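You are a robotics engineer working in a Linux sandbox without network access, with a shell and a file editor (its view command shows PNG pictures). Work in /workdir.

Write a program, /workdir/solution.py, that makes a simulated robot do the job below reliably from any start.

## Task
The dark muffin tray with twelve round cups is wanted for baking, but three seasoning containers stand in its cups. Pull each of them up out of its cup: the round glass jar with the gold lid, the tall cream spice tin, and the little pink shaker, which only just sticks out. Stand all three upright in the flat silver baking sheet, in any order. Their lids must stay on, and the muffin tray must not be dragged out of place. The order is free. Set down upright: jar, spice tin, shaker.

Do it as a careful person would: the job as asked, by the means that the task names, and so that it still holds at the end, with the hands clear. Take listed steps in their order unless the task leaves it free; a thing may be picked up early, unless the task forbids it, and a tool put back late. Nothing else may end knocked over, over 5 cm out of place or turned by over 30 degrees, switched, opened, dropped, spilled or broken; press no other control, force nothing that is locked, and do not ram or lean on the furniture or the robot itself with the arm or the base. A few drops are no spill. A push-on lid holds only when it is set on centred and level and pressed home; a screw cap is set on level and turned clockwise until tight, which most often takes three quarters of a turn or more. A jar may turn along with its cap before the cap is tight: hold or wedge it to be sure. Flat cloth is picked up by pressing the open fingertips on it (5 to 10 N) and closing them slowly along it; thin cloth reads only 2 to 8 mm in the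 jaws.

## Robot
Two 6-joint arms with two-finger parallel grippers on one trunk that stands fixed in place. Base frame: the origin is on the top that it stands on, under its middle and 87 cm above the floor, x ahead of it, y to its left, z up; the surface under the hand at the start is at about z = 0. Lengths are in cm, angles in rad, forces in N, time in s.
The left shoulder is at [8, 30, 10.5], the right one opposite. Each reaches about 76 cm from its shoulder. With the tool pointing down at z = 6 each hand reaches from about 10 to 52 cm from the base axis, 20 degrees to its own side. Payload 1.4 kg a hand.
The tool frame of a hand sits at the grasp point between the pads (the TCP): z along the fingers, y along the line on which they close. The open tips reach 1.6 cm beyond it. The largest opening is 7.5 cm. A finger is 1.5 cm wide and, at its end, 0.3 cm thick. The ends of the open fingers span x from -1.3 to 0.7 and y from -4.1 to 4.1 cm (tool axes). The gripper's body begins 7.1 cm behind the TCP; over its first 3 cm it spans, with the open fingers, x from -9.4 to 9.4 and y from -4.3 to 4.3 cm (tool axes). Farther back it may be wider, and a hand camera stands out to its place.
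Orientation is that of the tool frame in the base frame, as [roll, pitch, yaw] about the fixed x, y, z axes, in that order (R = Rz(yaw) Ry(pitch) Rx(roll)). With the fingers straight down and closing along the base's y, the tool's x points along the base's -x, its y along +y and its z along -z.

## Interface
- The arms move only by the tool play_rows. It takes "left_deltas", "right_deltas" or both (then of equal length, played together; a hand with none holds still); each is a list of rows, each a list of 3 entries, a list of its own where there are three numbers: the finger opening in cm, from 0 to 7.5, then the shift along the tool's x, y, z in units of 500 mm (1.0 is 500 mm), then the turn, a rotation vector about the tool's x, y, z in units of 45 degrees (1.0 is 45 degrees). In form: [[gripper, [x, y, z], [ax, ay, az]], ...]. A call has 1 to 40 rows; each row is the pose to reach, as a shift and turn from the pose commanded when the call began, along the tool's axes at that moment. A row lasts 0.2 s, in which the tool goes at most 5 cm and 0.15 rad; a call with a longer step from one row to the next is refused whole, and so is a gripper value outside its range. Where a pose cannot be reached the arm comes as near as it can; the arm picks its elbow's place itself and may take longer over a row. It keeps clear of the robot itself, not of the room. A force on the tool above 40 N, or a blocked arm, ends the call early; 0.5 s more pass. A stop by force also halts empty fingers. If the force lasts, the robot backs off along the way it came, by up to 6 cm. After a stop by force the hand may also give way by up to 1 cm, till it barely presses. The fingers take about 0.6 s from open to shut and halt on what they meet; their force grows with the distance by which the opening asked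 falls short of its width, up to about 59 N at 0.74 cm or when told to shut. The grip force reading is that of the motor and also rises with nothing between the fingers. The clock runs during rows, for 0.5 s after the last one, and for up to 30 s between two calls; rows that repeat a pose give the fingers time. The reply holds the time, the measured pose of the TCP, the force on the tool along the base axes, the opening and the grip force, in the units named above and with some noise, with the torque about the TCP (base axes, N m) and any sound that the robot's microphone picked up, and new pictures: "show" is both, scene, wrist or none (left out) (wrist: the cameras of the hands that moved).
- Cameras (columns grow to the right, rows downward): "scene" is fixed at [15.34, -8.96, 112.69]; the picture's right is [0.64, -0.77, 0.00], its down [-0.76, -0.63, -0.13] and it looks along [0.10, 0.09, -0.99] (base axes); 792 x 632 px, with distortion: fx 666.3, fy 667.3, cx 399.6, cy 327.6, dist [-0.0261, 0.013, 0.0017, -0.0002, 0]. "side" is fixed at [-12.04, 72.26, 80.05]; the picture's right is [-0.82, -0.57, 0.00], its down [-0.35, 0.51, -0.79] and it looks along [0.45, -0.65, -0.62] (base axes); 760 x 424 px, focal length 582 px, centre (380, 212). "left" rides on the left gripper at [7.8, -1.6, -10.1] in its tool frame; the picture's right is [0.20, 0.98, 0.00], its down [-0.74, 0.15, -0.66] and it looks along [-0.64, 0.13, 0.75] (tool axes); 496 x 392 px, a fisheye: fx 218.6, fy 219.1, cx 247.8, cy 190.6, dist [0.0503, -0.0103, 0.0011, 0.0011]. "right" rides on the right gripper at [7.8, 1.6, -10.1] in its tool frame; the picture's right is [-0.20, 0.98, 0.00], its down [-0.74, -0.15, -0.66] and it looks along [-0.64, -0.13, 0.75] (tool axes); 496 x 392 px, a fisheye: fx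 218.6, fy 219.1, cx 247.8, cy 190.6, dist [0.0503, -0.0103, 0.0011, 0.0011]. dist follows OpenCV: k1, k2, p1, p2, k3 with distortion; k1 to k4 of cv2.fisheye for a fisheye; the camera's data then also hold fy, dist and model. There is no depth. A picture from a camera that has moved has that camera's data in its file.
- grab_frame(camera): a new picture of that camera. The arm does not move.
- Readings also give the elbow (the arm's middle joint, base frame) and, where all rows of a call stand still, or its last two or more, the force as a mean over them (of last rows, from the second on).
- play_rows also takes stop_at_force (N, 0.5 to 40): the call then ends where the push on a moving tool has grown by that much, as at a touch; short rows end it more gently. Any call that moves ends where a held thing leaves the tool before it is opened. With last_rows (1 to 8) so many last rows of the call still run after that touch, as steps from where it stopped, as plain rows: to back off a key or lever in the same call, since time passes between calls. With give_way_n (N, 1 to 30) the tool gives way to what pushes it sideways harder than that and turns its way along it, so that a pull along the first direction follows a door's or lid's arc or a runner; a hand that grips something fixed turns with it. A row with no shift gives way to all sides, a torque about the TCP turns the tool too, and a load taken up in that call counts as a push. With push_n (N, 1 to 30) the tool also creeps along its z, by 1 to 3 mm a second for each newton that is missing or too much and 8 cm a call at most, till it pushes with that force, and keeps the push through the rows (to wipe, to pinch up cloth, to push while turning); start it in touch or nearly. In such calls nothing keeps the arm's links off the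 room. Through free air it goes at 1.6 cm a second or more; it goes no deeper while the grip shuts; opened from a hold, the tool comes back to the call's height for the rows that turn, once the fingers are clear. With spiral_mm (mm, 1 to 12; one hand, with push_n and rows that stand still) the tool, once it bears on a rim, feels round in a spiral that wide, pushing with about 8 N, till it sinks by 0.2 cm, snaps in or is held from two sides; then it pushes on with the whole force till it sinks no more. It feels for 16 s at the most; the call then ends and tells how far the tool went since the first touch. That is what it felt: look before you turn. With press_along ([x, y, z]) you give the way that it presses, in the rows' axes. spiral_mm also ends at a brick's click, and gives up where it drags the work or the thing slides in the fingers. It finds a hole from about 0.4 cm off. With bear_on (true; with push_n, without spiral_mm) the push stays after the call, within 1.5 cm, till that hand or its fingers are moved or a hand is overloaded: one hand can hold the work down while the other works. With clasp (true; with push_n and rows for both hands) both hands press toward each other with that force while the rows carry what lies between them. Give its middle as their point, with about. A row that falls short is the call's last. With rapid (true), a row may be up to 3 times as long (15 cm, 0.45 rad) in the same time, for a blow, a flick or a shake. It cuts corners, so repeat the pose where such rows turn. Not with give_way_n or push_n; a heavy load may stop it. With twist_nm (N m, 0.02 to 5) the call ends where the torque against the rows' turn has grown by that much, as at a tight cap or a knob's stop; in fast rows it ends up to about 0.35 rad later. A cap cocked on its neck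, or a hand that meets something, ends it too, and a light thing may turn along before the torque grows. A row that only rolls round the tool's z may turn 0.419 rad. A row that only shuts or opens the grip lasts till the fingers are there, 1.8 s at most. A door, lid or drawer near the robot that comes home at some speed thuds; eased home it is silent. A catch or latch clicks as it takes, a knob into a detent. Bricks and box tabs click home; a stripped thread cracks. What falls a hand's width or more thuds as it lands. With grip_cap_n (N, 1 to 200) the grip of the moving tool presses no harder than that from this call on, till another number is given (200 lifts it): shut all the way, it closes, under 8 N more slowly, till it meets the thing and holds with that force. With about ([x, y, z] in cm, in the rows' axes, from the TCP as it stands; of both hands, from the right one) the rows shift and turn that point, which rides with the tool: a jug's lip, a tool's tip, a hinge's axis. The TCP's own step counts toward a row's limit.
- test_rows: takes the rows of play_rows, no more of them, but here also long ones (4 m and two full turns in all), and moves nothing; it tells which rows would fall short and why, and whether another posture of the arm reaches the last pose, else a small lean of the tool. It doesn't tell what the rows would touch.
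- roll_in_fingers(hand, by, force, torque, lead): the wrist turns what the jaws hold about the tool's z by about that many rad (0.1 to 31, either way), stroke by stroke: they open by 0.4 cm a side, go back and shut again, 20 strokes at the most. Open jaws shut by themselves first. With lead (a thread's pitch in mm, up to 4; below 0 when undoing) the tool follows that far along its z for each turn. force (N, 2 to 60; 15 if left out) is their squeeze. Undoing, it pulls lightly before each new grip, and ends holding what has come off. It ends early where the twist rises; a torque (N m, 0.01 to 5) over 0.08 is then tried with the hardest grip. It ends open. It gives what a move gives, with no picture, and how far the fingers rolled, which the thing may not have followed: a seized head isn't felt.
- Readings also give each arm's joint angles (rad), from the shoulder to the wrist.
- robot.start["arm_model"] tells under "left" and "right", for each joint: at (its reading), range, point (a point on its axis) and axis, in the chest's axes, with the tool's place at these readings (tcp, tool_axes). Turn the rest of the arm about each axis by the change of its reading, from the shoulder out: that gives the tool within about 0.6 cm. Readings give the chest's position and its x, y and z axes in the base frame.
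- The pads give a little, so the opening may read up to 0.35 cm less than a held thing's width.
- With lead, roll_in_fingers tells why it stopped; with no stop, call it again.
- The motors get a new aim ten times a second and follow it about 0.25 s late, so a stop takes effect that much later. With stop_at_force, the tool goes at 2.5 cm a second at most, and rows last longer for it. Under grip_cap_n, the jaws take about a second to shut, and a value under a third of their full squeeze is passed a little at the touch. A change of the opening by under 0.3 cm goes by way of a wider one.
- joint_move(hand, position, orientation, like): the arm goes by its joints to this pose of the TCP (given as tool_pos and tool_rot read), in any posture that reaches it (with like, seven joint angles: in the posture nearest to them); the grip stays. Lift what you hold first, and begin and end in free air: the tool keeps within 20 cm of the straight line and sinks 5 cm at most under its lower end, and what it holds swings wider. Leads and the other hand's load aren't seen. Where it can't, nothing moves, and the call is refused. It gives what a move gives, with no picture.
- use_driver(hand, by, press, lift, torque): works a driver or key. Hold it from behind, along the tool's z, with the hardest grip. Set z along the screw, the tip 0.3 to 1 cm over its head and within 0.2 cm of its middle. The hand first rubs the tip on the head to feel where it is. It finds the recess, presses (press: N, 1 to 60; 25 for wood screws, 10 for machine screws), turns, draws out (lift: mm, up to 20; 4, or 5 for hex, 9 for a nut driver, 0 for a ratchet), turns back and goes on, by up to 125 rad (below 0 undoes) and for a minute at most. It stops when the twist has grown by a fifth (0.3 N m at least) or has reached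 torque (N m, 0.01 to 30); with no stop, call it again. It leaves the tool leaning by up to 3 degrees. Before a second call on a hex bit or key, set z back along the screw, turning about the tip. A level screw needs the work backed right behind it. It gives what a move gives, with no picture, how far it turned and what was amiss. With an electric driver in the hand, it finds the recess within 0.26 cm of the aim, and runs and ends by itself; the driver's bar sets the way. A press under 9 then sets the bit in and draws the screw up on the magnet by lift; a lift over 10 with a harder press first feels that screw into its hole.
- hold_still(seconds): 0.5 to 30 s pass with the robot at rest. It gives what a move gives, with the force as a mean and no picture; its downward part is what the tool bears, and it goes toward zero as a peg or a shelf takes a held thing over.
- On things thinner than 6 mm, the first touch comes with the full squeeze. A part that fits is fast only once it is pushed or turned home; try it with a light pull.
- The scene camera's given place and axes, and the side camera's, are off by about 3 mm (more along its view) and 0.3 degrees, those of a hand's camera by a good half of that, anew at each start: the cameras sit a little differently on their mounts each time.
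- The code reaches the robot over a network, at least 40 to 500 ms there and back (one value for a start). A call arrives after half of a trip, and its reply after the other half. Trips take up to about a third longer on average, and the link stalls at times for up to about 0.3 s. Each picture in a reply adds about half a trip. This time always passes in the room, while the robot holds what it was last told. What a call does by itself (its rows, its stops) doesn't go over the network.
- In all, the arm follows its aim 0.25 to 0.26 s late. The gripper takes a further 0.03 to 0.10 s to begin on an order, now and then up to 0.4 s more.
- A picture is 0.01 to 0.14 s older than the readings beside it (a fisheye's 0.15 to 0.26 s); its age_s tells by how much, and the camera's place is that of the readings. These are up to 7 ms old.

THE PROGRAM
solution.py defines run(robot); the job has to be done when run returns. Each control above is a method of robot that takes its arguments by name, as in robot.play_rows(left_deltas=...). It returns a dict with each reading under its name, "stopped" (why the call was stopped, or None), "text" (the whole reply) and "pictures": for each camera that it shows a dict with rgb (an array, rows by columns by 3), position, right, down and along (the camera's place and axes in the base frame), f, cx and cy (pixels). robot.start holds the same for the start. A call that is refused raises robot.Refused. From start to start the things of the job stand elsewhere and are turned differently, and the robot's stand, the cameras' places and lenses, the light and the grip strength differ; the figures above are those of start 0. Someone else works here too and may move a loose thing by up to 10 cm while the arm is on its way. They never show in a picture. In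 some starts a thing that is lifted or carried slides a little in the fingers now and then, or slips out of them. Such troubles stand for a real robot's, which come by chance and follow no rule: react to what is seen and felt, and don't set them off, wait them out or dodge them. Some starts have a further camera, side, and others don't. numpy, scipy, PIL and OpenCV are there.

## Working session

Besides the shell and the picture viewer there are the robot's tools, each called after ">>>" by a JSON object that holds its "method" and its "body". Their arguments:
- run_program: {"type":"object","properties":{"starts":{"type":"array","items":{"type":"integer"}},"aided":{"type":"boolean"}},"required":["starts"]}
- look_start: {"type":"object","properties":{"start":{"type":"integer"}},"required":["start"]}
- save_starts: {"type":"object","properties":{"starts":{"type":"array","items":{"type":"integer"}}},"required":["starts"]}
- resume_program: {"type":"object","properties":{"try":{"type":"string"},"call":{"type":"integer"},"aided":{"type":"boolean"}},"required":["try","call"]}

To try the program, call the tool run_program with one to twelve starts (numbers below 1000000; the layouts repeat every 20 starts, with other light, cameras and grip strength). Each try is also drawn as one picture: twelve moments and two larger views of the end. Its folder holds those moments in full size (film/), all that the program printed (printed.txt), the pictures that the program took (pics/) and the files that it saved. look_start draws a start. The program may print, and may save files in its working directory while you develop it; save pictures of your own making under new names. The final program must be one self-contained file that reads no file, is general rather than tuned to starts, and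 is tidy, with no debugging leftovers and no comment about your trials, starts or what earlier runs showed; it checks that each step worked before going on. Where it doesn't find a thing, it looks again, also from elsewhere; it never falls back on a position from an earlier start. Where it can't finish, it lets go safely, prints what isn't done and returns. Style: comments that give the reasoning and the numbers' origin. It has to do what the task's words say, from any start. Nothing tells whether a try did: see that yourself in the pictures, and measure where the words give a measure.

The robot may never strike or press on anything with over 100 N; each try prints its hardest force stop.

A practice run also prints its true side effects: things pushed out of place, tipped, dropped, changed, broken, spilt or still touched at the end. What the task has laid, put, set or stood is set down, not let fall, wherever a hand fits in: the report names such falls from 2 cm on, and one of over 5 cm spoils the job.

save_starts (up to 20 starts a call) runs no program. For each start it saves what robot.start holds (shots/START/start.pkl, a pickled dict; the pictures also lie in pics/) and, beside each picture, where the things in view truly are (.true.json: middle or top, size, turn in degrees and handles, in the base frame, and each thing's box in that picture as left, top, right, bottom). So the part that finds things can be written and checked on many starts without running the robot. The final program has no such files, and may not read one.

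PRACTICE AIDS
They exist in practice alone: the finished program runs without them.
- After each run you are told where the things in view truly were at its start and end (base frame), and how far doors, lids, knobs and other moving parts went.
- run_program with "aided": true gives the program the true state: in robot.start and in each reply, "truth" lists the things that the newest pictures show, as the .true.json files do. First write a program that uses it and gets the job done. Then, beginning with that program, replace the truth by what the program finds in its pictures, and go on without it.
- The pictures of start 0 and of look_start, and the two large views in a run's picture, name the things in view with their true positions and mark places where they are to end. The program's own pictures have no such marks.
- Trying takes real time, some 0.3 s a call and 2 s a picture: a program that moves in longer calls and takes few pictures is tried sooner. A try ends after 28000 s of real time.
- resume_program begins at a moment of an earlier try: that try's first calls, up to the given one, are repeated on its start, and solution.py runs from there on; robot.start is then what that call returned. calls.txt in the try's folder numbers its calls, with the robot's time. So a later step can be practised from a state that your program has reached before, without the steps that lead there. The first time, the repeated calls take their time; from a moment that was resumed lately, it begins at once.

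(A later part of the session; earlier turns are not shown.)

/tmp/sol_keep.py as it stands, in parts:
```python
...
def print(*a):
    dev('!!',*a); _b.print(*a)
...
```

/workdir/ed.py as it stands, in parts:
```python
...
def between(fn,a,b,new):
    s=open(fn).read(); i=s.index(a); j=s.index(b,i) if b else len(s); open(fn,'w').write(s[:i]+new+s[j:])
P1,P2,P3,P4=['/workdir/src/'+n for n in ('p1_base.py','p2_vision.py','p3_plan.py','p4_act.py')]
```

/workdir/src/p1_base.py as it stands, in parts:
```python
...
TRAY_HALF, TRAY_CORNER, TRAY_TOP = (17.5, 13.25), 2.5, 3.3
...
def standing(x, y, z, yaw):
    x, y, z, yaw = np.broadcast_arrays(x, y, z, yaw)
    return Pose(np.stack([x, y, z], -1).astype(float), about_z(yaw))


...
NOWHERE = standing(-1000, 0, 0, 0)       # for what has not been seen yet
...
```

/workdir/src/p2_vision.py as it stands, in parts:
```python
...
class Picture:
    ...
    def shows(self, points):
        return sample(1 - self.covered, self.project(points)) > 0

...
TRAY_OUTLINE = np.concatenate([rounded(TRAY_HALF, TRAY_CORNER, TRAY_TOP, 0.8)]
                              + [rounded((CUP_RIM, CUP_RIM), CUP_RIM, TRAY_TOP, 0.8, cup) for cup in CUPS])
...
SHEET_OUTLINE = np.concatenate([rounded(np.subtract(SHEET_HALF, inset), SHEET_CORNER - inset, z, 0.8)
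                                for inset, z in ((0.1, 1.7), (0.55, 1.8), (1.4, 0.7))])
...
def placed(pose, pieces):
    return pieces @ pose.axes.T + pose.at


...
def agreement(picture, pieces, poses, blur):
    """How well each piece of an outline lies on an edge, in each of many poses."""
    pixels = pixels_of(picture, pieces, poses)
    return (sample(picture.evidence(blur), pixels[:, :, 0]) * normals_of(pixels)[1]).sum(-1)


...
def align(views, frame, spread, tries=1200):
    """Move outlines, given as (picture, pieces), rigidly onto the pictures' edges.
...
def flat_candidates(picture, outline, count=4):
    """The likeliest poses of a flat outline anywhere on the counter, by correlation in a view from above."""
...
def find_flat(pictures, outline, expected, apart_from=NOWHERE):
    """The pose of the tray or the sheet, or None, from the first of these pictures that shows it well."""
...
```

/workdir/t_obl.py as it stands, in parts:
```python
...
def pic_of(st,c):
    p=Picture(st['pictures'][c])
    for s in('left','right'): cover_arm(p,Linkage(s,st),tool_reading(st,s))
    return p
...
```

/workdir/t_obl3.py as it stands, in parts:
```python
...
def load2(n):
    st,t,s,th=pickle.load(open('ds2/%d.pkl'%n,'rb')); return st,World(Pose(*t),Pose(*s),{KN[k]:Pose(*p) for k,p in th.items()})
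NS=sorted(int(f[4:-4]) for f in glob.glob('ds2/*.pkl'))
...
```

```bash
cd /workdir; sed -n 1,260p src/p4_act.py
```

```text
# ------------------------------------------------------------------ moving a hand

GRIP = 60.0          # glass, tin and hard plastic bear the full squeeze; a cap makes the jaws close slowly
BRISK, STEADY, GENTLE = 3.5, 2.5, 1.0      # cm a row: empty in the open, carrying, and close to things
FEELER = 0.4         # a step when feeling for a surface; friction would swallow a shorter one


class Trouble(Exception):
    """A step did not turn out as planned."""


@contextmanager
def going_on():
    """Report a trouble, and go on after the block."""
    try:
        yield
    except Trouble as trouble:
        print(f"Trouble: {trouble}.")


class Hand:
    def __init__(self, robot, side):
        self.robot, self.side, self.reply = robot, side, robot.start
        self.arm = Linkage(side, robot.start)
        self.order = FULL_OPENING      # what the jaws are told
        self.parked = self.heard_pop = False

    @property
    def read(self):
        return tool_reading(self.reply, self.side)

    @property
    def pose(self):
        return self.arm.as_true(self.read)

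    @property
    def opening(self):
        return self.reply[f"{self.side}_opening"]

    @property
    def borne(self):
        """The upward force on the tool."""
        return self.reply[f"{self.side}_contact_force"][2]

    def holds(self):
        """Whether there is something between the jaws. A grip that has gone slack is shut again first."""
        if self.order == 0 and self.reply[f"{self.side}_gripper_force"] < GRIP / 3:
            self.set_jaws(0)
        return self.order == 0 and self.opening > 1.5

    def play(self, goals, **options):
        """A row for each goal, given as it should read. The rows count from where the tool was last
        told to be, so taking them from where it is makes up for the sag of the soft joints."""
        steps = self.read.inverse() @ goals
        turns = Rotation.from_matrix(steps.axes).as_rotvec() / (45 * DEG)
        rows = [[float(self.order), (shift / 50).tolist(), turn.tolist()] for shift, turn in zip(steps.at, turns)]
        try:
            self.reply = self.robot.play_rows(**{f"{self.side}_deltas": rows}, **options)
        except self.robot.Refused as refusal:
            raise Trouble(f"a move was refused: {refusal}")
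        dev_step(self, goals[-1])  # DEV
        self.parked, heard = False, str(self.reply.get("heard"))
        if "pop" in heard or "snap" in heard:       # a lid pops as it comes loose, and snaps as it goes home
            self.heard_pop = heard.rfind("pop") > heard.rfind("snap")
        if self.reply["stopped"]:
            raise Trouble(f"the {self.side} hand was stopped: {self.reply['stopped']}")

    def follow(self, way, pace):
        """Go to a pose, or along many, easing in and out."""
        now = self.pose
        at = np.concatenate([[now.at], way.at.reshape(-1, 3)])
        axes = Rotation.from_matrix(np.concatenate([[now.axes], way.axes.reshape(-1, 3, 3)]))
        # A row may go 5 cm or turn 0.15 rad, so a radian counts as 35 cm.
        lengths = np.maximum(np.linalg.norm(np.diff(at, axis=0), axis=1), 35 * (axes[:-1].inv() * axes[1:]).magnitude())
        run = np.concatenate([[0], np.cumsum(lengths + 1e-6)])
        share = np.linspace(0, 1, int(1.4 * run[-1] / pace) + 3)[1:]
        marks = np.minimum(share - 0.4 * np.sin(2 * np.pi * share) / (2 * np.pi), 1) * run[-1]
        goals = self.arm.as_read(Pose(np.stack([np.interp(marks, run, at[:, k]) for k in range(3)], -1),
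                                      Slerp(run, axes)(marks).as_matrix()))
        while len(goals.at):
            self.play(goals[:40])
            # A row that is out of reach ends the call, but those after it may well be in reach again.
            nearest = np.linalg.norm(goals.at[:40] - self.read.at, axis=1).argmin()
            goals = goals[nearest + 1 if "out of reach" in self.reply["text"] else 40:]
        if np.linalg.norm(self.pose.at - at[-1]) > 3:
            raise Trouble(f"the {self.side} hand fell short of its goal")

    def approach(self, goal, pace):
        """Go to a pose low down that should be free. Friction alone reads as a push of 6 N at most."""
        self.follow(goal, pace)
        if self.borne > 12:
            raise Trouble(f"the {self.side} hand has come down on something")

    def step_down(self):
        """One feeling step, with a row of rest after it. Tells how far the tool sank."""
        before = self.read
        self.play(before[None][[0, 0, 0]].shifted(np.outer((0.5, 1, 1), -UP * FEELER)))
        return before.at[2] - self.read.at[2]

    def feel_down(self, depth):
        """Step down, by `depth` at most, till the tool or its load bears on something. Tells whether it does.

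        Where the arm is stiff a touch shows as force, and where it is soft as a step that comes short.
        A millimetre short counts as a newton; friction alone brings the two to less than 3.
        """
        forces = [self.borne]
        for _ in range(round(depth / FEELER)):
            short = FEELER - self.step_down()
            if self.borne - np.median(forces) + 10 * short > 4:
                return True
            forces.append(self.borne)
        return False

    def set_jaws(self, opening):
        self.order = opening
        self.play(self.read[None][[0] * 6], grip_cap_n=GRIP)

    def picture(self, mask_fingers=True):
        picture = Picture(self.robot.grab_frame(camera=self.side)["pictures"][self.side])
        cover_own_hand(picture, self.read, self.opening if mask_fingers else None)
        picture.pose = self.pose @ self.read.inverse() @ picture.pose
        return picture

    def look(self, world):
        """A picture whose place is put right by the tray or the sheet in it. The arm learns from that too."""
        picture, before = self.picture(), self.pose
        terms = self.arm.error_terms(self.read)
        spread = np.sqrt(np.diag(terms @ self.arm.doubt @ terms.T)) + (0.2, 0.2, 0.2, 0.01, 0.01, 0.01)
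        match = match_flats(picture, world, before.at, spread)
        if match:
            true = match.motion.inverse() @ before
            error = np.append(true.at - before.at, turn_between(before.axes, true.axes))
            dev('look', '%.2f' % match.support, np.round(error[:3], 2), np.round(error[3:] / DEG, 1))  # DEV
            self.arm.learn(self.read, error, match.information)
            picture.pose = self.pose @ before.inverse() @ picture.pose
        else:  # DEV
            dev('look FAILED')  # DEV
        return picture


def out_from(arm, bearing, distance, z, lean):
    """Tool poses at a bearing and a distance from the arm's base, leaning outward."""
    bearing, distance, z = np.broadcast_arrays(bearing, distance, z)
    return leaning(np.append(arm.base, 0) + distance[..., None] * about_z(bearing)[..., 0] + z[..., None] * UP, bearing, lean)


def legs(way, longest):
    """A way cut into pieces of about the same length."""
    run = np.cumsum(np.linalg.norm(np.diff(way.at, axis=0, prepend=way.at[:1]), axis=1))
    piece = np.floor(run / (run[-1] + 1e-6) * np.ceil(run[-1] / longest))
    return [way[piece == number] for number in np.unique(piece)]


# ------------------------------------------------------------------ the job

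HIGH = 23.0          # a hand up here is well clear of the tallest container, which ends at 13.2
ATTEMPTS = 5         # at each thing
# A thing that has slid down in the fingers would drag, so the hand looks at it after this much of the way.
# The heavy jar slides farthest, and the light shaker hardly at all.
LEG = {JAR: 10.0, TIN: 12.0, SHAKER: 25.0}
# Pinched higher than this, a thing would be held by its lid after one more slide, so it is gripped anew.
HIGHEST_PINCH = {JAR: 6.4, TIN: 8.2, SHAKER: 3.3}


def is_done(kind, world):
    """Whether a thing stands upright, wholly on the sheet's floor."""
    pose = world.things[kind]
    return tilt_of(pose) < 8 * DEG and outside(world.sheet.local(pose.place(skin(kind)[:8])), SHEET_FLOOR_HALF).max() < 0.3


class Job:
    def __init__(self, robot):
        self.robot = robot
        self.hands = {side: Hand(robot, side) for side in ("left", "right")}
        self.world = World(NOWHERE, NOWHERE)
        self.unseen, self.loose_lids = set(KINDS), set()
        self.first_scene = None

    # -------------------------------------------------------------- moving an empty hand

    def travel(self, hand, goal):
        way = route(hand.arm, hand.pose, goal, FULL_OPENING, self.world)[1]
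        if way is None:
            raise Trouble(f"the {hand.side} hand has no free way")
        hand.follow(way, BRISK)

    def travel_high(self, hand, goal):
        """Go to a pose up high. While something is unaccounted for, only the way by straight up is sure to be free."""
        arm, now = hand.arm, hand.pose
        way = None if self.unseen else route(arm, now, goal, FULL_OPENING, self.world)[1]
        raised = out_from(arm, arm.bearing(now.at), min(arm.distance(now.at), 45), HIGH, 40 * DEG)
        hand.follow(way or arc(arm, raised, goal, np.linspace(0, 1, 20), [0])[0], BRISK)

    def park(self, but=None):
        """Swing the arms out to their sides, out of each other's way and of the scene camera's."""
        for hand in self.hands.values():
            if hand is not but and not hand.parked:
                self.travel_high(hand, out_from(hand.arm, hand.arm.sign * 80 * DEG, 28.0, HIGH, 40 * DEG))
                hand.parked = True

    def overlook(self, hand, place):
        """Look down on a place with a hand's camera, which sees best some 15 cm beyond the hand."""
        arm = hand.arm
        self.park(but=hand)
        distance, lean = (grid.ravel() for grid in np.meshgrid(np.arange(20, 47, 2), np.arange(15, 46, 5) * DEG))
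        poses = out_from(arm, np.clip(arm.bearing(place), -60 * DEG, 60 * DEG), distance, HIGH, lean)
        reserve, yaw, gap = gaps(arm, poses, FULL_OPENING, self.world)
        cost = strain(reserve - 2, yaw, gap - 2) + 0.1 * np.abs(arm.distance(place) - 15 - distance) + 5 * lean
        if np.isfinite(cost).any():
            self.travel_high(hand, poses[cost.argmin()])
        return hand.look(self.world)

    # -------------------------------------------------------------- looking

    def fixed_picture(self, camera="scene"):
        picture = Picture(self.robot.grab_frame(camera=camera)["pictures"][camera])
        for hand in self.hands.values():
            cover_arm(picture, hand.arm, hand.pose)
        return picture

    def other_views(self, place):
        """Pictures from one viewpoint after another: of this place from close by, and then of the whole counter."""
        hands = sorted(self.hands.values(), key=lambda hand: hand.arm.distance(place))
        yield self.overlook(hands[0], place)
        if "side" in self.robot.start["pictures"]:
            side = self.fixed_picture("side")
            match = match_flats(side, self.world, self.world.tray.at, (0.6, 0.6, 0.4, 0.006, 0.006, 0.006))
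            side.pose = match.motion.inverse() @ side.pose if match else side.pose
            yield side
        for hand in hands:
            for y in (0, 25, 50):
                yield self.overlook(hand, np.array([35.0, hand.arm.sign * y, 0]))
                if y == 0:
                    yield self.fixed_picture()      # the arm is no longer over what it may have hidden

    def follow_flats(self, pictures):
        """Find the tray and the sheet anew. Tells whether both were seen, and whether either has moved."""
        old = self.world
        tray = find_flat(pictures, TRAY_OUTLINE, old.tray)
        sheet = find_flat(pictures, SHEET_OUTLINE, old.sheet, tray or old.tray)
        self.world = old.with_flats(tray or old.tray, sheet or old.sheet)
        moved = not (close_to(old.tray, self.world.tray, 0.8, 2 * DEG) and close_to(old.sheet, self.world.sheet, 0.8, 2 * DEG))
        return bool(tray and sheet), moved

    def locate(self, kind, scene):
        """Find a thing. The view from afar will do only if it shows it clearly, in a cup or where it was set down."""
        fit = find_thing([scene], kind, self.world, thorough=False)
        dev('quick', kind.name, 'q %.2f' % fit.quality, np.round(fit.pose.at, 1), dev_error(self, kind, fit.pose))  # DEV
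        lost = kind in self.unseen and kind in self.world.things
        if lost or fit.quality < SURE or tilt_of(fit.pose) > STANDS:
            self.unseen.add(kind)
            for picture in self.other_views(find_thing([scene], kind, self.world).pose.at):
                fit = find_thing([scene, picture], kind, self.world)
                dev('close', kind.name, 'q %.2f' % fit.quality, np.round(fit.pose.at, 1), dev_error(self, kind, fit.pose))  # DEV
                if fit.quality > LIKELY:
                    break
        if fit.quality > LIKELY:
            self.world.things[kind] = fit.pose
            self.unseen.discard(kind)
```

```bash
cd /workdir; sed -n 260,483p src/p4_act.py; cat src/dev.py; cat tw.py; cat lib.py ed.py
```

```text
    def survey(self):
        """Find everything, from as many places as that takes. The scene camera's picture sets the measure."""
        self.park()
        scene = self.fixed_picture()
        scene.earlier, self.first_scene = self.first_scene, self.first_scene or scene
        pictures = itertools.chain([scene], self.other_views(np.array([35.0, 0, 0])))
        if not any(self.follow_flats(so_far)[0] for so_far in itertools.accumulate([picture] for picture in pictures)):
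            raise Trouble("the muffin tray or the baking sheet is nowhere to be seen")
        for kind in sorted(KINDS, key=lambda kind: kind in self.unseen):       # lest a lost one be taken for another
            self.locate(kind, scene)
        dev_world(self)  # DEV

    # -------------------------------------------------------------- taking

    def take(self, hand, move):
        """Close in on a thing, looking twice on the way, and grip it."""
        kind = move.kind
        self.park(but=hand)
        hand.order = move.opening
        hand.arm.tried.append(self.world.things[kind] @ move.grip)
        dev_tag('pre')  # DEV
        self.travel(hand, (self.world.things[kind] @ move.grip).backed(LOOK_BACK))
        scene = self.fixed_picture()
        if self.follow_flats([scene])[1]:
            raise Trouble("the tray or the sheet has been moved")
        for back in (5.5, 1.0):
            picture, guess = hand.look(self.world), self.world.things[kind]
            spread = (0.3, 0.3, 0.1, 0.03, 0.03, 0.06) if tilt_of(guess) < STANDS else (0.4, 0.4, 0.3, 0.06, 0.06, 0.06)
            fit = refine([scene, picture], kind, guess, self.world, spread)
            dev('thing', 'q %.2f' % fit.quality, dev_error(self, kind, fit.pose))  # DEV
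            if fit.quality < LIKELY / 2:
                self.unseen.add(kind)
                raise Trouble(f"the {kind.name} is not where it was")
            pose = self.world.things[kind] = fit.pose
            dev_tag('mid' if back > 2 else 'in')  # DEV
            hand.approach((pose @ move.grip).backed(back), 1.5 if back > 2 else GENTLE)
        hand.approach(pose @ move.grip, GENTLE / 2)
        dev_tag('grip')  # DEV
        hand.set_jaws(0)
        # The pads give, so the opening reads up to 0.35 cm less than the width.
        if not (hand.holds() and move.width - 0.8 < hand.opening < move.width + 0.7):
            raise Trouble(f"the jaws closed to {hand.opening:.1f} cm on the {kind.name}")

    def check_hold(self, hand, move):
        """Bring the move's grip up to date, for the thing may have slid or swung in the fingers."""
        if not hand.holds():
            raise Trouble(f"the {move.kind.name} has slipped out")
        tool = hand.pose
        pose = pose_in_hand(hand.picture(mask_fingers=False), move.kind, tool, tool @ move.grip.inverse(), self.world)
        self.world.things[move.kind], move.grip = pose, pose.inverse() @ tool
        dev('held', np.round(move.grip.at, 1), 'tilt %d' % (tilt_of(pose) / DEG), dev_error(self, move.kind, pose))  # DEV

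    # -------------------------------------------------------------- carrying and setting down

    def way_to_spot(self, hand, move):
        """The way to over the move's spot. It gets another if that no longer suits the grip or the sheet."""
        others, pose = self.world.without(move.kind), hand.pose @ move.grip.inverse()
        if move.spot and (move.only_turns or
                          np.isfinite(station_cost(hand.arm, move.kind, move.spot, move.grip, move.parting, others))):
            way = carry_route(move, hand.pose, others)[1]
            if way:
                return way
        spots = spots_for(move.kind, others, pose.at, move.interim)
        # Where the arm can't hold it quite upright, a little lean will do: it rocks back onto its foot.
        for share in (0, -0.4, 0.4, -0.7, 0.7):
            for found in with_routes(releases(replace(move, cost=0), *spots, others, share * move.safe_lean), pose, others):
                move.spot, way = found.spot, carry_route(found, hand.pose, others)[1]
                dev('new spot', np.round(move.spot.at, 1), share)  # DEV
                if way:
                    return way
        raise Trouble(f"there is no way to stand the {move.kind.name} down")

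    def keeps_its_place(self, hand, move, way, pace):
        """Take the held thing along a way, leg by leg, for as long as it stays put in the fingers."""
        kind, grip = move.kind, move.grip
        for leg in legs(way, LEG[kind]):
            hand.follow(leg, pace)
            self.check_hold(hand, move)
            if not move.interim and move.grip.backed(-PINCH).at[2] > HIGHEST_PINCH[kind]:
                raise Trouble(f"the {kind.name} has slid down too far to be carried on")
            if not close_to(grip, move.grip, 0.8, 7 * DEG):
                return False
        return True

    def carry(self, hand, move):
        """Lift the held thing straight up, take it to just over its spot, and see that the sheet is still there."""
        for _ in range(6):
            dev_tag('lift')  # DEV
            rise = lift_needed(move.kind, hand.pose.place(move.load), self.world)
            if rise > 0.7 and not self.keeps_its_place(hand, move, hand.pose.shifted(UP * rise)[None], GENTLE):
                continue
            dev_tag('carry')  # DEV
            if self.keeps_its_place(hand, move, self.way_to_spot(hand, move), STEADY):
                if not self.follow_flats([self.fixed_picture()])[1]:
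                    return
                move.spot = None
        raise Trouble(f"the {move.kind.name} does not come to rest over its spot")

    def lower(self, hand, move):
        """Lower the held thing onto its spot. The hand keeps its attitude, which is known to be in reach."""
        dev_tag('down')  # DEV
        pose = hand.pose @ move.grip.inverse()
        # The hand's height and the thing's place in it are each known to about 0.6 cm.
        hand.follow(hand.pose.shifted(middle_of(move.kind, move.spot).at + UP * 1.6 - middle_of(move.kind, pose).at), GENTLE)
        if not hand.feel_down(4.8):
            raise Trouble(f"the {move.kind.name} does not touch down")

    def stand(self, hand, move):
        """Bring the held thing to its spot, and let go once it is sure to stay upright."""
        for _ in range(3):
            self.carry(hand, move)
            self.lower(hand, move)
            self.check_hold(hand, move)
            pose, ground = self.world.things[move.kind], move.spot.at[2]
            if tilt_of(pose) < move.safe_lean and pose.place(skin(move.kind))[:, 2].min() < ground + 1.6:
                self.world.things[move.kind] = standing(*pose.at[:2], ground, pose.yaw)
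                hand.set_jaws(move.parting)
                return
        raise Trouble(f"the {move.kind.name} keeps coming down askew")

    def stand_nearby(self, hand, move):
        move.spot, move.interim = None, True
        self.check_hold(hand, move)
        self.stand(hand, move)

    def lay_down(self, hand, move):
        """Bring the thing as it is to just over whatever is below, so that it does not fall."""
        pose = hand.pose @ move.grip.inverse()
        rest = let_down(move.kind, middle_of(move.kind, pose), self.world)
        hand.follow(hand.pose.shifted(rest.at + UP * HOVER - pose.at), GENTLE)

    def press_lid(self, hand, kind):
        """Press a lid that has popped home again, with the shut fingertips."""
        dev_tag('press')  # DEV
        pose = self.world.things[kind]
        tips = leaning(pose.at + UP * (kind.height + 3), hand.arm.bearing(pose.at), np.arange(15, 61, 5) * DEG)
        tools = tips.backed(FINGER_TIPS)
        cost = strain(*gaps(hand.arm, tools, FULL_OPENING, self.world)) + 0.5 * np.arange(len(tools.at))
        if tilt_of(pose) > STANDS or not np.isfinite(cost).any():
            raise Trouble(f"the lid of the {kind.name} can't be pressed")
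        hand.order, above = FULL_OPENING, tools[cost.argmin()]
        self.travel(hand, above)
        hand.set_jaws(0)
        hand.feel_down(3.6)
        for _ in range(4):       # it goes home at about 12 N
            if hand.heard_pop and hand.borne < 16:
                hand.step_down()
        hand.follow(above, GENTLE)
        hand.set_jaws(FULL_OPENING)

    # -------------------------------------------------------------- all of it

    def transfer(self, move):
        """One attempt at one thing. Whatever comes of it, the hand ends empty and clear of it."""
        hand, kind = self.hands[move.arm.side], move.kind
        dev('==', kind.name, hand.side, 'lean %d' % (np.arccos(-(self.world.things[kind] @ move.grip).axes[2, 2]) / DEG), 'w', move.width, 'interim' * move.interim)  # DEV
        hand.heard_pop = kind in self.loose_lids
        with going_on():
            self.take(hand, move)
            steps = (self.carry,) if move.only_turns else (self.stand, self.stand_nearby)
            for step in (*steps, self.lay_down):
                with going_on():
                    if hand.holds():
                        step(hand, move)
        with going_on():
            dev_tag('back')  # DEV
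            close_by = hand.order == 0 or from_thing(kind, self.world.things[kind], hand.pose.at) < 4
            if hand.order == 0:
                self.unseen.add(kind)
                self.world.things[kind] = hand.pose @ move.grip.inverse()      # where to look for it first
                hand.set_jaws(move.opening)
            if close_by:
                hand.follow(hand.pose.backed(LOOK_BACK), 1.5)
            if hand.heard_pop:
                self.press_lid(hand, kind)
        self.loose_lids = self.loose_lids | {kind} if hand.heard_pop else self.loose_lids - {kind}

    def next_move(self, kinds):
        """The first move of the best plan. A thing that no arm can take all the way goes part of it, or is turned round."""
        arms = [hand.arm for hand in self.hands.values()]
        moves = plan(arms, kinds, self.world)
        moves = moves or [move for kind in kinds for move in moves_for(arms, kind, self.world, interim=True)]
        toppled = [kind for kind in kinds if tilt_of(self.world.things[kind]) > STANDS]
        moves = moves or sorted((move for kind in toppled for arm in arms for move in turning_moves(arm, kind, self.world)),
                                key=lambda move: move.cost)
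        return moves[0] if moves else None

    def left_to_do(self):
        return [kind for kind in KINDS if kind in self.unseen or not is_done(kind, self.world)]

    def work(self):
        dev_tag('survey')  # DEV
        self.survey()
        # A hand is up to 2 cm and 6 degrees from where it reads. A look at the tray tells by how much.
        for hand in self.hands.values():
            dev_tag('over')  # DEV
            with going_on():
                self.overlook(hand, self.world.tray.at)
        attempts = dict.fromkeys(KINDS, 0)
        while move := self.next_move([k for k in self.left_to_do() if k not in self.unseen and attempts[k] < ATTEMPTS]):
            attempts[move.kind] += 1
            self.transfer(move)
            dev_tag('survey')  # DEV
            with going_on():
                self.park()
            self.survey()
        self.park()


def run(robot):
    robot = dev_begin(robot)  # DEV
    job = Job(robot)
    try:
        job.work()
    except Trouble as trouble:
        print(f"Giving up: {trouble}.")
    except Exception:  # DEV
        dev_crash()  # DEV
    for kind in job.left_to_do():
        print(f"Not done: the {kind.name} " + ("is not to be found." if kind in job.unseen else "does not stand on the baking sheet."))
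    for kind in job.loose_lids:
        print(f"Not done: the lid of the {kind.name} has come loose.")
    dev_end(job)  # DEV
import pickle as _pickle, traceback as _tb, builtins as _b, time as _time
class Recorder:
    def __init__(s, robot):
        s._r=robot; s.start=robot.start; s.Refused=robot.Refused; s.log=[('start',{},s.pack(robot.start),'start')]; s.truth={}; s.tag=''; s.note(robot.start)
    def note(s,r):
        for t in r.get('truth',[]) or []: s.truth[t['name']]=t
    def pack(s,r):
        r=dict(r); r['pictures']={k:{**p,'rgb':cv2.imencode('.png',np.asarray(p['rgb']))[1]} for k,p in r.get('pictures',{}).items()}
        return r
    def __getattr__(s,name):
        f=getattr(s._r,name)
        def call(**kw):
            r=f(**kw); s.note(r); s.log.append((name,kw,s.pack(r),s.tag)); return r
        return call
_R=None
def dev_begin(robot):
    global _R; np.set_printoptions(suppress=True,linewidth=200); _R=Recorder(robot); return _R
def dev(*a):
    with open('detail.txt','a') as f: _b.print('%3d %-6s'%(len(_R.log)-1,_R.tag),*a,file=f)
def print(*a):
    dev('!!',*a); _b.print(*a)
def dev_tag(t): _R.tag=t
def dev_crash(): print(_tb.format_exc())
def dev_step(h,goal):
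    r=h.reply; s=h.side
    dev(s[0],'t%.0f'%r['clock'],np.round(h.pose.at,1),'err',np.round(h.read.at-goal.at,2),'%.1f'%(np.linalg.norm(turn_between(goal.axes,h.read.axes))/DEG),'F',r[s+'_contact_force'],'op',r[s+'_opening'],'g',r[s+'_gripper_force'],r['stopped'] or '',r.get('sound','') or '')
def dev_error(job,k,p):
    if NAMES[k.name] not in _R.truth: return ''
    tw=true_world(_R.truth); t=tw.things[k]; off=job.world.tray.at-tw.tray.at
    return 'TRUE d%s ang %d (tilt %d)'%(np.round(middle_of(k,p).at-middle_of(k,t).at-off,1),np.arccos(np.clip(p.axes[:,2]@t.axes[:,2],-1,1))/DEG,tilt_of(t)/DEG)
def dev_world(job):
    w=job.world; dev('tray',np.round(w.tray.at[:2],1),'sheet',np.round(w.sheet.at[:2],1),'%d'%(w.sheet.yaw/DEG))
    for k,p in w.things.items(): dev('  ',k.name,'UNSEEN' if k in job.unseen else '',np.round(p.at,1),'tilt %d'%(tilt_of(p)/DEG),dev_error(job,k,p))
def dev_end(job):
    _pickle.dump(_R.log,open('log.pkl','wb'))
# truth -> World helper (dev)
NAMES={'jar':'clove jar','spice tin':'flowered spice tin','shaker':'salt shaker'}
LIDS={'jar':'clove jar lid','spice tin':'spice tin lid','shaker':'salt shaker lid'}
def true_thing(T,k):
    t=T[NAMES[k.name]]; l=T.get(LIDS[k.name],t); c=np.array(t['centre']); d=np.array(l['centre'])-c
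    tilt=t['tilt']*DEG; h=d[:2]/(np.linalg.norm(d[:2])+1e-9) if abs(np.linalg.norm(d)-k.height/2+(0.55 if k.is_round else 0))<.3 else np.zeros(2)
    z=np.r_[h*np.sin(tilt),np.cos(tilt)]; z/=np.linalg.norm(z)
    ax=np.cross(UP,z); R=turned(ax/(np.linalg.norm(ax)+1e-9)*np.arccos(z[2]))@about_z(t['yaw']*DEG)
    return Pose(c-z*t['size'][2]/2,R)
def true_world(T, old=None):
    if isinstance(T,list): T={t['name']:t for t in T}
    f=lambda t: standing(t['centre'][0],t['centre'][1],0,t['yaw']*DEG)
    return World(f(T['muffin tin']), f(T['baking tray']), {k:true_thing(T,k) for k in KINDS if NAMES[k.name] in T})
import time,sys,glob,os
from cam import *
for _f in sorted(glob.glob('/workdir/src/p*.py')): exec(compile(open(_f).read(),_f,'exec'))
exec(open('/workdir/tw.py').read())
def tool_of(r,h): return Pose(np.array(r[h+'_tool_pos']),Rotation.from_euler('xyz',r[h+'_tool_rot']).as_matrix())
def draw(pic,sets,k=2,crop=None,gamma=0.75,cov=True):
    im=np.clip(255*(pic.rgb[:,:,::-1]/255.)**gamma,0,255).astype(np.uint8)
    im=cv2.resize(im,None,fx=k,fy=k,interpolation=cv2.INTER_CUBIC)
    if cov:
        cs,_=cv2.findContours(cv2.resize(pic.covered,None,fx=k,fy=k,interpolation=cv2.INTER_NEAREST),cv2.RETR_LIST,cv2.CHAIN_APPROX_SIMPLE); cv2.drawContours(im,cs,-1,(255,128,0),1)
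    for P,col in sets:
        if P.ndim==3: P=P[:,0]
        for u,v in pic.project(P):
            if abs(u)<3000 and abs(v)<3000: cv2.circle(im,(int(round(((u+.5)*k-.5)*8)),int(round(((v+.5)*k-.5)*8))),8,col,-1,cv2.LINE_AA,3)
    return im
def mosaic(ims,n,fn,w=None):
    if w: ims=[cv2.resize(i,(w,int(w*ims[0].shape[0]/ims[0].shape[1])),interpolation=cv2.INTER_AREA) for i in ims]
    while len(ims)%n: ims.append(np.zeros_like(ims[0]))
    cv2.imwrite(fn,np.vstack([np.hstack(ims[i:i+n]) for i in range(0,len(ims),n)]))
def loadlog(d):
    L=pickle.load(open(d+'/log.pkl','rb')); out=[]; T={}; last=None
    for name,kw,r,tag in L:
        for t in r.get('truth',[]) or []: T[t['name']]=t
        if 'left_tool_pos' in r: last=r
        out.append(dict(name=name,kw=kw,r=r,tag=tag,T=dict(T),state=last))
    return out
def getpic(e,c):
    p=dict(e['r']['pictures'][c]); p['rgb']=cv2.imdecode(p['rgb'],1); return Picture(p)
def dev(*a): pass
dev_tag=dev_step=dev
def dev_error(*a): return ''
class Replay:
    """feeds logged pictures to Hand objects"""
    def __init__(s,L): s.L=L; s.start=L[0]['r']; s.i=0; s.hands={h:Hand(s,h) for h in ('left','right')}
    def at(s,i):
        s.i=i
        for h in s.hands.values(): h.reply=s.L[i]['state']
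        return s
    def grab_frame(s,camera):
        p=dict(s.L[s.i]['r']['pictures'][camera]); p['rgb']=cv2.imdecode(p['rgb'],1); return {'pictures':{camera:p}}
    def scene(s):
        p=Picture(s.grab_frame('scene')['pictures']['scene'])
        for h in s.hands.values(): cover_arm(p,h.arm,h.pose)
        return p
def seen_world(pic,T):
    """truth moved into the scene camera's frame"""
    tw=true_world(T); tr=find_flat([pic],TRAY_OUTLINE,tw.tray); M=tr@tw.tray.inverse()
    return M,World(tr,M@tw.sheet,{k:M@p for k,p in tw.things.items()})
def moved_world(M,T):
    tw=true_world(T); return World(M@tw.tray,M@tw.sheet,{k:M@p for k,p in tw.things.items()})
KN={k.name:k for k in KINDS}
def scenes(pattern='*',part=None):
    fs=sorted(glob.glob('/workdir/ds/%s.pkl'%pattern))
    for f in (fs if part is None else fs[part::2]):
        first=None
        for c in pickle.load(open(f,'rb')):
            p=dict(c['data']); p['rgb']=cv2.imdecode(p['rgb'],1); pic=Picture(p); pic.covered=cv2.imdecode(c['covered'],0)
            pic.earlier=first; first=first or pic
            yield c['name'],pic,World(c['tray'],c['sheet'],{KN[n]:q for n,q in c['things'].items()}),[KN[n] for n in c['seen']]
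def perr(k,p,t):
    """distance, tilt error, yaw error"""
    if not p: return 99,99,99
    x=0 if k.is_round else np.arccos(min(1,abs(p.axes[:,0]@t.axes[:,0])))/DEG
    return np.linalg.norm(middle_of(k,p).at-middle_of(k,t).at),np.arccos(np.clip(p.axes[:,2]@t.axes[:,2],-1,1))/DEG,x
def helds(pattern='*'):
    for f in sorted(glob.glob('/workdir/dh/%s.pkl'%pattern)):
        for c in pickle.load(open(f,'rb')): yield c
def held_pic(c):
    p=dict(c['data']); p['rgb']=cv2.imdecode(p['rgb'],1); pic=Picture(p); pic.covered=cv2.imdecode(c['covered'],0); pic.pose=c['pose']
    return pic,KN[c['k']],World(c['tray'],c['sheet'],{KN[n]:q for n,q in c['things'].items()})
def sub(fn,a,b):
    s=open(fn).read(); assert s.count(a)==1,(fn,a,s.count(a)); open(fn,'w').write(s.replace(a,b))
def between(fn,a,b,new):
    s=open(fn).read(); i=s.index(a); j=s.index(b,i) if b else len(s); open(fn,'w').write(s[:i]+new+s[j:])
P1,P2,P3,P4=['/workdir/src/'+n for n in ('p1_base.py','p2_vision.py','p3_plan.py','p4_act.py')]
```

```bash
cd /workdir; cat t_park.py; echo ------; cat t_obl3.py; echo -----; cat t_obl.py; nproc; ls ds | wc -l; ls ds2 | wc -l; ls shots | wc -l
```

```text
from lib import *
import json
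def setup(n):
    d=glob.glob('runs/*_start%d'%n)
    if d and os.path.exists(d[-1]+'/log.pkl'):
        L=loadlog(sorted(d)[-1]); st=L[0]['r']; T=L[0]['T']; pic=getpic(L[0],'scene')
    else:
        st=pickle.load(open('shots/%d/start.pkl'%n,'rb')); pic=Picture(st['pictures']['scene']); T={}
        for f in glob.glob('shots/%d/pics/*.true.json'%n):
            j=json.load(open(f)); j=j['things'] if isinstance(j,dict) else j
            T.update({t['name']:t for t in j})
    return st,pic,true_world(T)
def hidden(arm,tool,eye,points):
    links,radii=arm.arm_balls(arm.solve(tool)[2]); balls=np.concatenate([arm.hand_balls(),arm.finger_balls(7.5)])
    c=np.concatenate([links,tool.place(balls[:,:3])],-2); r=np.concatenate([radii,balls[:,3]+1])
    s=points-eye; s/=np.linalg.norm(s,axis=1,keepdims=True)
    v=c-eye; d2=(v**2).sum(-1)[...,None]-(v@s.T)**2
    return (d2<r[:,None]**2).any(-2)
if __name__=='__main__':
  for n in map(int,sys.argv[1:]):
    st,pic,w=setup(n); print(n,np.round(pic.pose.at))
    tray=placed(w.tray,TRAY_OUTLINE)[::5,0]; sheet=placed(w.sheet,SHEET_OUTLINE)[::5,0]; th=np.concatenate([p.place(skin(k)) for k,p in w.things.items()])
    print(' in frame',[round(pic.shows(x).mean(),2) for x in (tray,sheet,th)])
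    for side in('left','right'):
        arm=Linkage(side,st)
        for dist in (20,28,36,44):
            o=''
            for b in (0,20,40,60,80,100):
                t=out_from(arm,arm.sign*b*DEG,dist,23.,40*DEG)
                o+='  %3d:%s%s'%(b,'/'.join('%2d'%(100*hidden(arm,t,pic.pose.at,x).mean()) for x in (tray,sheet,th)),'' if arm.solve(t)[0]>0.7 else '!')
            print(' ',side[0],dist,o)
------
from t_obl import *
def load2(n):
    st,t,s,th=pickle.load(open('ds2/%d.pkl'%n,'rb')); return st,World(Pose(*t),Pose(*s),{KN[k]:Pose(*p) for k,p in th.items()})
NS=sorted(int(f[4:-4]) for f in glob.glob('ds2/*.pkl'))
def fitted(picture,outline,guess,hide=False,spread=0.4):
    pieces=placed(guess,outline); keep=picture.shows(pieces[:,0]); share=keep.mean()
    if share<0.3: return 0,share,guess
    if hide:
        s=picture.pose.at-pieces[:,0]; ex=guess.local(pieces[:,0]+s*((SHEET_TOP-pieces[:,0,2])/s[:,2])[:,None])
        keep&=(pieces[:,0,2]>1)|(outside(ex,SHEET_HALF)<-0.55)
    pieces=pieces[keep]
    m=align([(picture,pieces)],guess,(spread,spread,0,0,0,0.015),300).motion
    return agreement(picture,pieces,m[None],0.6).mean(),share,m@guess
def one(n):
    st,w=load2(n); p=pic_of(st,'side'); R={}
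    t=fitted(p,TRAY_OUTLINE,w.tray); off=t[2].at-w.tray.at if t[0]>0.4 else 0
    C=[g for g in flat_candidates(p,SHEET_OUTLINE) if np.linalg.norm(g.at-w.tray.at)>21]
    key=lambda f:(f[0]-0.5)*f[1]
    for hide in (False,True):
        b=max([fitted(p,SHEET_OUTLINE,g,hide) for g in C],key=key,default=(0,0,NOWHERE)); R['plain',hide]=b
        b=max([b]+[fitted(p,SHEET_OUTLINE,b[2]@standing(u,v,0,0),hide) for u,v in((1.5,0),(-1.5,0),(0,1.5),(0,-1.5))],key=key); R['plus',hide]=b
        b=R['plain',hide]
        b=max([b]+[fitted(p,SHEET_OUTLINE,b[2]@standing(u,v,0,0),hide) for u in(-1.7,0,1.7) for v in (-1.7,0,1.7) if u or v],key=key); R['grid',hide]=b
        R['true',hide]=fitted(p,SHEET_OUTLINE,w.sheet,hide)
    return n,{k:(f,s,np.linalg.norm(q.at-w.sheet.at-off)) for k,(f,s,q) in R.items()}
if __name__=='__main__':
    with Pool(2) as P: R=dict(P.map(one,NS))
    for k in next(iter(R.values())):
        a=np.array([r[k] for r in R.values()]); ok=a[:,0]>0.68
        print(k,'n',len(a),'found',ok.sum(),'err>1.2:',(ok&(a[:,2]>1.2)).sum(),'err>4:',(ok&(a[:,2]>4)).sum(),'| 0.6-0.68:',((a[:,0]>.6)&~ok).sum(),'of these >1.2',((a[:,0]>.6)&~ok&(a[:,2]>1.2)).sum(),'med err %.2f'%np.median(a[ok,2]))
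    for n,r in R.items():
        if r['grid',True][2]>1.2 or r['grid',True][0]<0.68: print(n,{k[0]:np.round(v,2).tolist() for k,v in r.items() if k[1]})
-----
from lib import *
import json,re
from multiprocessing import Pool
def starts():
    out={}
    for f in glob.glob('shots/*/start.pkl'): out[int(f.split('/')[1])]=f
    return out
def load(n):
    st=pickle.load(open('shots/%d/start.pkl'%n,'rb')); T={}
    for f in glob.glob('shots/%d/pics/*.true.json'%n):
        j=json.load(open(f)); j=j['things'] if isinstance(j,dict) else j
        T.update({t['name']:t for t in j})
    return st,true_world(T)
def pic_of(st,c):
    p=Picture(st['pictures'][c])
    for s in('left','right'): cover_arm(p,Linkage(s,st),tool_reading(st,s))
    return p
def one(n):
    st,w=load(n); o='%4d'%n
    for c in('scene','side'):
        p=pic_of(st,c); t=find_flat([p],TRAY_OUTLINE,NOWHERE); s=find_flat([p],SHEET_OUTLINE,NOWHERE,t or NOWHERE)
        o+=' | %s el%2d'%(c,np.arcsin(-p.pose.axes[2,2])/DEG)
        for f,tr,ol in((t,w.tray,TRAY_OUTLINE),(s,w.sheet,SHEET_OUTLINE)):
            o+=' v%.2f '%p.shows(placed(tr,ol)[:,0]).mean()+('%5.1f %5.1f %3d'%(*(f.at-tr.at)[:2],wrap(2*(f.yaw-tr.yaw))/2/DEG) if f else '   none        ')
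    return o
if __name__=='__main__':
    with Pool(2) as P:
        for o in P.imap(one,sorted(starts())): print(o)
2
55
96
40
```

```bash
cd /workdir; export OMP_NUM_THREADS=1; python3 t_park.py 161 121 1121 160; cat mk_obl.py; cat t_cams.py
```

```text
161 [-31.  59.  75.]
 in frame [np.float64(1.0), np.float64(1.0), np.float64(1.0)]
  l 20     0:37/17/35   20:46/36/44   40:51/43/54   60:64/62/65   80:75/86/74  100:78/74/83
  l 28     0:42/19/40   20:51/29/52   40:60/36/62   60:67/59/72   80:72/72/81  100:65/81/85
  l 36     0:34/ 9/33   20:34/19/33   40:34/31/33   60:34/47/33   80:34/62/33  100:34/54/33
  l 44     0:12/18/ 0   20: 7/38/ 0   40: 5/45/ 0   60: 2/58/ 0   80: 2/64/ 0  100: 3/51/ 0
  r 20     0: 0/ 0/ 0   20: 0/ 0/ 0   40: 0/ 0/ 0   60: 0/ 0/ 0   80: 0/ 0/ 0  100: 0/ 0/ 0
  r 28     0: 0/ 0/ 0   20: 0/ 0/ 0   40: 0/ 0/ 0   60: 0/ 0/ 0   80: 0/ 0/ 0  100: 0/ 0/ 0
  r 36     0: 0/ 0/ 0   20: 0/ 0/ 0   40: 0/ 0/ 0   60: 0/ 0/ 0   80: 0/ 0/ 0  100: 0/ 0/ 0
  r 44     0: 0/ 0/ 0   20: 0/ 0/ 0   40: 0/ 0/ 0   60: 0/ 0/ 0   80: 0/ 0/ 0  100: 0/ 0/ 0
# start pictures (scene and side) of every start with truth
from t_obl import *
out={}
for n in starts():
    st,w=load(n); out[n]=(st,w)
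for d in sorted(glob.glob('runs/0[123]*_start*')):
    n=int(d.split('start')[1])
    if n in out or not os.path.exists(d+'/log.pkl'): continue
    e=pickle.load(open(d+'/log.pkl','rb'))[0][2]
    if not e.get('truth'): continue
    try: w=true_world(e['truth'])
    except KeyError: continue
    e['pictures']={k:{**p,'rgb':cv2.imdecode(p['rgb'],1)} for k,p in e['pictures'].items()}
    out[n]=(e,w)
os.makedirs('ds2',exist_ok=True)
for n,(st,w) in out.items():
    st['pictures']={k:st['pictures'][k] for k in('scene','side')}
    pickle.dump((st,(w.tray.at,w.tray.axes),(w.sheet.at,w.sheet.axes),{k.name:(p.at,p.axes) for k,p in w.things.items()}),open('ds2/%d.pkl'%n,'wb'))
print(len(out))
import glob,json,numpy as np,sys
seen={}
for f in glob.glob('runs/*/pics/000_scene.json')+glob.glob('shots/*/pics/000_scene.json'):
    import re
    n=int(re.search(r'(?:start|shots/)(\d+)',f)[1]); j=json.load(open(f)); import os
    s=f.replace('scene','side'); seen[n]=(j,json.load(open(s)) if os.path.exists(s) else None)
for n in sorted(seen):
    j,s=seen[n]
    if n>=int(sys.argv[1]) and (len(sys.argv)<3 or j['along'][2]>-0.95): print(n,np.round(j['position']),np.round(j['along'],2),round(j['f']),'| side',s and np.round(s['position']))
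print(len(seen))Traceback (most recent call last):
  File "/workdir/t_park.py", line 21, in <module>
    st,pic,w=setup(n); print(n,np.round(pic.pose.at))
             ~~~~~^^^
  File "/workdir/t_park.py", line 8, in setup
    st=pickle.load(open('shots/%d/start.pkl'%n,'rb')); pic=Picture(st['pictures']['scene']); T={}
                   ~~~~^^^^^^^^^^^^^^^^^^^^^^^^^^^^^
FileNotFoundError: [Errno 2] No such file or directory: 'shots/121/start.pkl'
```

```bash
cd /workdir; export OMP_NUM_THREADS=1; ls -d runs/*start121 runs/*start161; python3 t_cams.py 0 x; ls ds2 | tr '\n' ' '; python3 t_park.py 1121 | head -6
```

```text
runs/018_start121
runs/032_start161
4 [ 56.  -6. 103.] [-0.29  0.14 -0.95] 834 | side [-56.  76.  77.]
6 [ 31. -30. 102.] [-0.05  0.41 -0.91] 847 | side [22. 61. 92.]
11 [ 56. -19.  98.] [-0.25  0.22 -0.94] 660 | side [90. 42. 66.]
19 [ 63. -10. 102.] [-0.38  0.16 -0.91] 829 | side [-15.  66.  66.]
39 [ 75.  -1. 136.] [-0.36 -0.   -0.93] 847 | side [76. 39. 87.]
100 [ 35. -38. 142.] [-0.07  0.3  -0.95] 847 | side [-12.  84.  66.]
112 [ 51. -40. 132.] [-0.17  0.33 -0.93] 847 | side [ 95. -15.  75.]
121 [92. 52. 86.] [-0.48 -0.39 -0.78] 545 | side [ 94. -27.  86.]
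126 [ 26. -26. 103.] [ 0.07  0.37 -0.93] 812 | side [11. 84. 64.]
129 [26. 23. 99.] [-0.1  -0.32 -0.94] 763 | side [-20. -61.  69.]
130 [ 55.  -5. 119.] [-0.22  0.27 -0.94] 740 | side [ 23. 107.  81.]
135 [ 66.   2. 140.] [-0.32 -0.02 -0.95] 847 | side [ 29. -79.  64.]
146 [ 27. -29. 102.] [ 0.04  0.4  -0.91] 829 | side [23. 62. 91.]
158 [ 38. -27. 106.] [-0.15  0.3  -0.94] 781 | side [-12.  67.  80.]
159 [ 76. -16. 134.] [-0.37  0.17 -0.91] 847 | side [93. 34. 75.]
160 [ 11. -25. 107.] [ 0.18  0.28 -0.94] 698 | side [-28.  74.  63.]
161 [-31.  59.  75.] [ 0.67 -0.48 -0.56] 678 | side [ 60. 117.  95.]
166 [ 45. -24. 103.] [-0.16  0.31 -0.94] 821 | side [-26.  52.  73.]
1001 [ 50. -26. 108.] [-0.18  0.33 -0.93] 761 | side [72. 69. 88.]
1061 [ 29. -25. 109.] [-0.02  0.33 -0.94] 847 | side [86. 64. 83.]
1121 [93. 64. 76.] [-0.51 -0.48 -0.71] 563 | side [ 88. -48.  76.]
1141 [ 48. -24. 109.] [-0.16  0.32 -0.93] 762 | side [16. 94. 67.]
107
0.pkl 1.pkl 10.pkl 100.pkl 1001.pkl 1002.pkl 1003.pkl 1004.pkl 1005.pkl 1006.pkl 1007.pkl 1008.pkl 1009.pkl 1010.pkl 1011.pkl 1012.pkl 1013.pkl 102.pkl 1021.pkl 103.pkl 104.pkl 1041.pkl 105.pkl 106.pkl 1061.pkl 107.pkl 108.pkl 1081.pkl 109.pkl 11.pkl 110.pkl 1101.pkl 111.pkl 112.pkl 1121.pkl 113.pkl 114.pkl 1141.pkl 115.pkl 116.pkl 12.pkl 13.pkl 130.pkl 131.pkl 132.pkl 133.pkl 134.pkl 135.pkl 136.pkl 137.pkl 138.pkl 14.pkl 140.pkl 142.pkl 146.pkl 149.pkl 15.pkl 150.pkl 151.pkl 152.pkl 153.pkl 154.pkl 155.pkl 156.pkl 157.pkl 158.pkl 159.pkl 16.pkl 160.pkl 161.pkl 162.pkl 163.pkl 164.pkl 165.pkl 166.pkl 167.pkl 168.pkl 169.pkl 17.pkl 170.pkl 171.pkl 18.pkl 19.pkl 2.pkl 22.pkl 24.pkl 3.pkl 39.pkl 4.pkl 44.pkl 5.pkl 6.pkl 64.pkl 7.pkl 8.pkl 9.pkl 1121 [93. 64. 76.]
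 in frame [np.float64(1.0), np.float64(1.0), np.float64(1.0)]
  l 20     0: 0/ 0/ 0   20: 0/ 0/ 0   40: 0/ 0/ 0   60: 0/ 0/ 0   80: 0/ 0/ 0  100: 0/ 0/ 0
  l 28     0: 0/ 0/ 0   20: 0/ 0/ 0   40: 0/ 0/ 0   60: 0/ 0/ 0   80: 0/ 0/ 0  100: 0/ 0/ 0
  l 36     0: 0/ 0/ 0   20: 0/ 2/ 0   40: 0/ 0/ 0   60: 0/ 0/ 0   80: 0/ 0/ 0  100: 0/ 0/ 0
  l 44     0:10/ 5/ 1   20: 0/10/ 0   40: 0/ 0/ 0   60: 0/ 0/ 0   80: 0/ 0/ 0  100: 0/ 0/ 0
```

```bash
cd /workdir; export OMP_NUM_THREADS=1; cat > /tmp/e1.py <<'EOF'
import sys; sys.path.insert(0,'/workdir')
from ed import *
between(P2,'def find_flat(pictures','def match_flats','''def find_flat(pictures, outline, expected, apart_from=NOWHERE):
    """The pose of the tray or the sheet, or None, from the first of these pictures that shows it well."""
    def fitted(picture, guess, bonus=0.0):
        """How well the outline fits near a guess, up to 1; the share of it that is in view; and its pose."""
        pieces = placed(guess, outline)
        pieces = pieces[picture.shows(pieces[:, 0])]
        share = len(pieces) / len(outline)
        # A straight edge or two would fit in many places; and the two can't lie within each other.
        if share < 0.3 or np.linalg.norm(guess.at - apart_from.at) < 1.6 * TRAY_HALF[1]:
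            return 0.0, share, guess
        motion = align([(picture, pieces)], guess, (0.4, 0.4, 0, 0, 0, 0.015), 300).motion
        return agreement(picture, pieces, motion[None], 0.6).mean() + bonus, share, motion @ guess

    def best(fits):
        """Of those that fit about as well as any, the one with most in view."""
        least = 0.7 * max(fit for fit, _, _ in fits)
        return max(fits, key=lambda each: (each[0] - least) * each[1])

    for picture in pictures:
        fits = [fitted(picture, expected, 0.03)] + [fitted(picture, guess) for guess in flat_candidates(picture, outline)]
        if outline is SHEET_OUTLINE:       # seen aslant, the foot or the shadow of its wall may pass for its rim
            near = best(fits)[2]
            fits += [fitted(picture, near @ standing(u, v, 0, 0)) for u in (-1.7, 0, 1.7) for v in (-1.7, 0, 1.7) if u or v]
        fit, share, pose = best(fits)
        # A true match reaches 0.75 to 0.95, but the tray only 0.45 where it is seen aslant. Against itself, one row
        # of cups out, it reaches 0.65, and it takes most of it in view to be sure that the true match beats that.
        if fit > (np.interp(share, (0.5, 0.8), (0.68, 0.42)) if outline is TRAY_OUTLINE else 0.68):
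            # Both look the same when turned half round.
            return pose @ standing(0, 0, 0, np.pi) if pose.axes[:, 0] @ expected.axes[:, 0] < 0 else pose
    return None


''')
EOF
python3 /tmp/e1.py; cat > t_obl4.py <<'EOF'
from t_obl3 import *
def one(n):
    st,w=load2(n); o=[]
    for c in('scene','side'):
        p=pic_of(st,c); t0=time.time(); t=find_flat([p],TRAY_OUTLINE,NOWHERE); s=find_flat([p],SHEET_OUTLINE,NOWHERE,t or NOWHERE)
        et=np.linalg.norm(t.at-w.tray.at) if t else np.nan
        off=t.at-w.tray.at if et<2.5 else 0
        es=np.linalg.norm(s.at-w.sheet.at-off) if s else np.nan
        o.append([et,es,p.shows(placed(w.tray,TRAY_OUTLINE)[:,0]).mean(),p.shows(placed(w.sheet,SHEET_OUTLINE)[:,0]).mean(),time.time()-t0])
    return o
if __name__=='__main__':
    with Pool(2) as P: R=np.array(P.map(one,NS))
    for i,c in enumerate(('scene','side')):
        a=R[:,i]; print(c,'n',len(a),'time %.1f'%a[:,4].mean())
        print('  tray found',np.isfinite(a[:,0]).sum(),'bad',[(NS[j],np.round(a[j,[0,2]],2).tolist()) for j in np.where(a[:,0]>2)[0]],'none',[(NS[j],round(a[j,2],2)) for j in np.where(np.isnan(a[:,0]))[0]])
        print('  sheet found',np.isfinite(a[:,1]).sum(),'bad',[(NS[j],np.round(a[j,[1,3]],2).tolist()) for j in np.where(a[:,1]>1.2)[0]],'none',[(NS[j],round(a[j,3],2)) for j in np.where(np.isnan(a[:,1]))[0]])
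EOF
time python3 t_obl4.py 2>&1 | sed 's/np.float64//g'
```

```text
scene n 96 time 2.7
  tray found 96 bad [] none []
  sheet found 94 bad [] none [(130, (0.63)), (170, (0.6))]
side n 96 time 2.6
  tray found 91 bad [] none [(24, (0.26)), (100, (0.64)), (106, (0.31)), (161, (0.19)), (1141, (0.46))]
  sheet found 88 bad [(2, [58.02, 0.36]), (22, [2.75, 0.82]), (138, [2.35, 0.71]), (150, [2.09, 0.67]), (1011, [2.34, 0.61])] none [(4, (0.77)), (15, (0.84)), (19, (0.28)), (107, (0.27)), (135, (0.29)), (153, (0.49)), (167, (0.26)), (1012, (0.76))]
real	4m21.054s
user	8m30.910s
sys	0m3.129s
```

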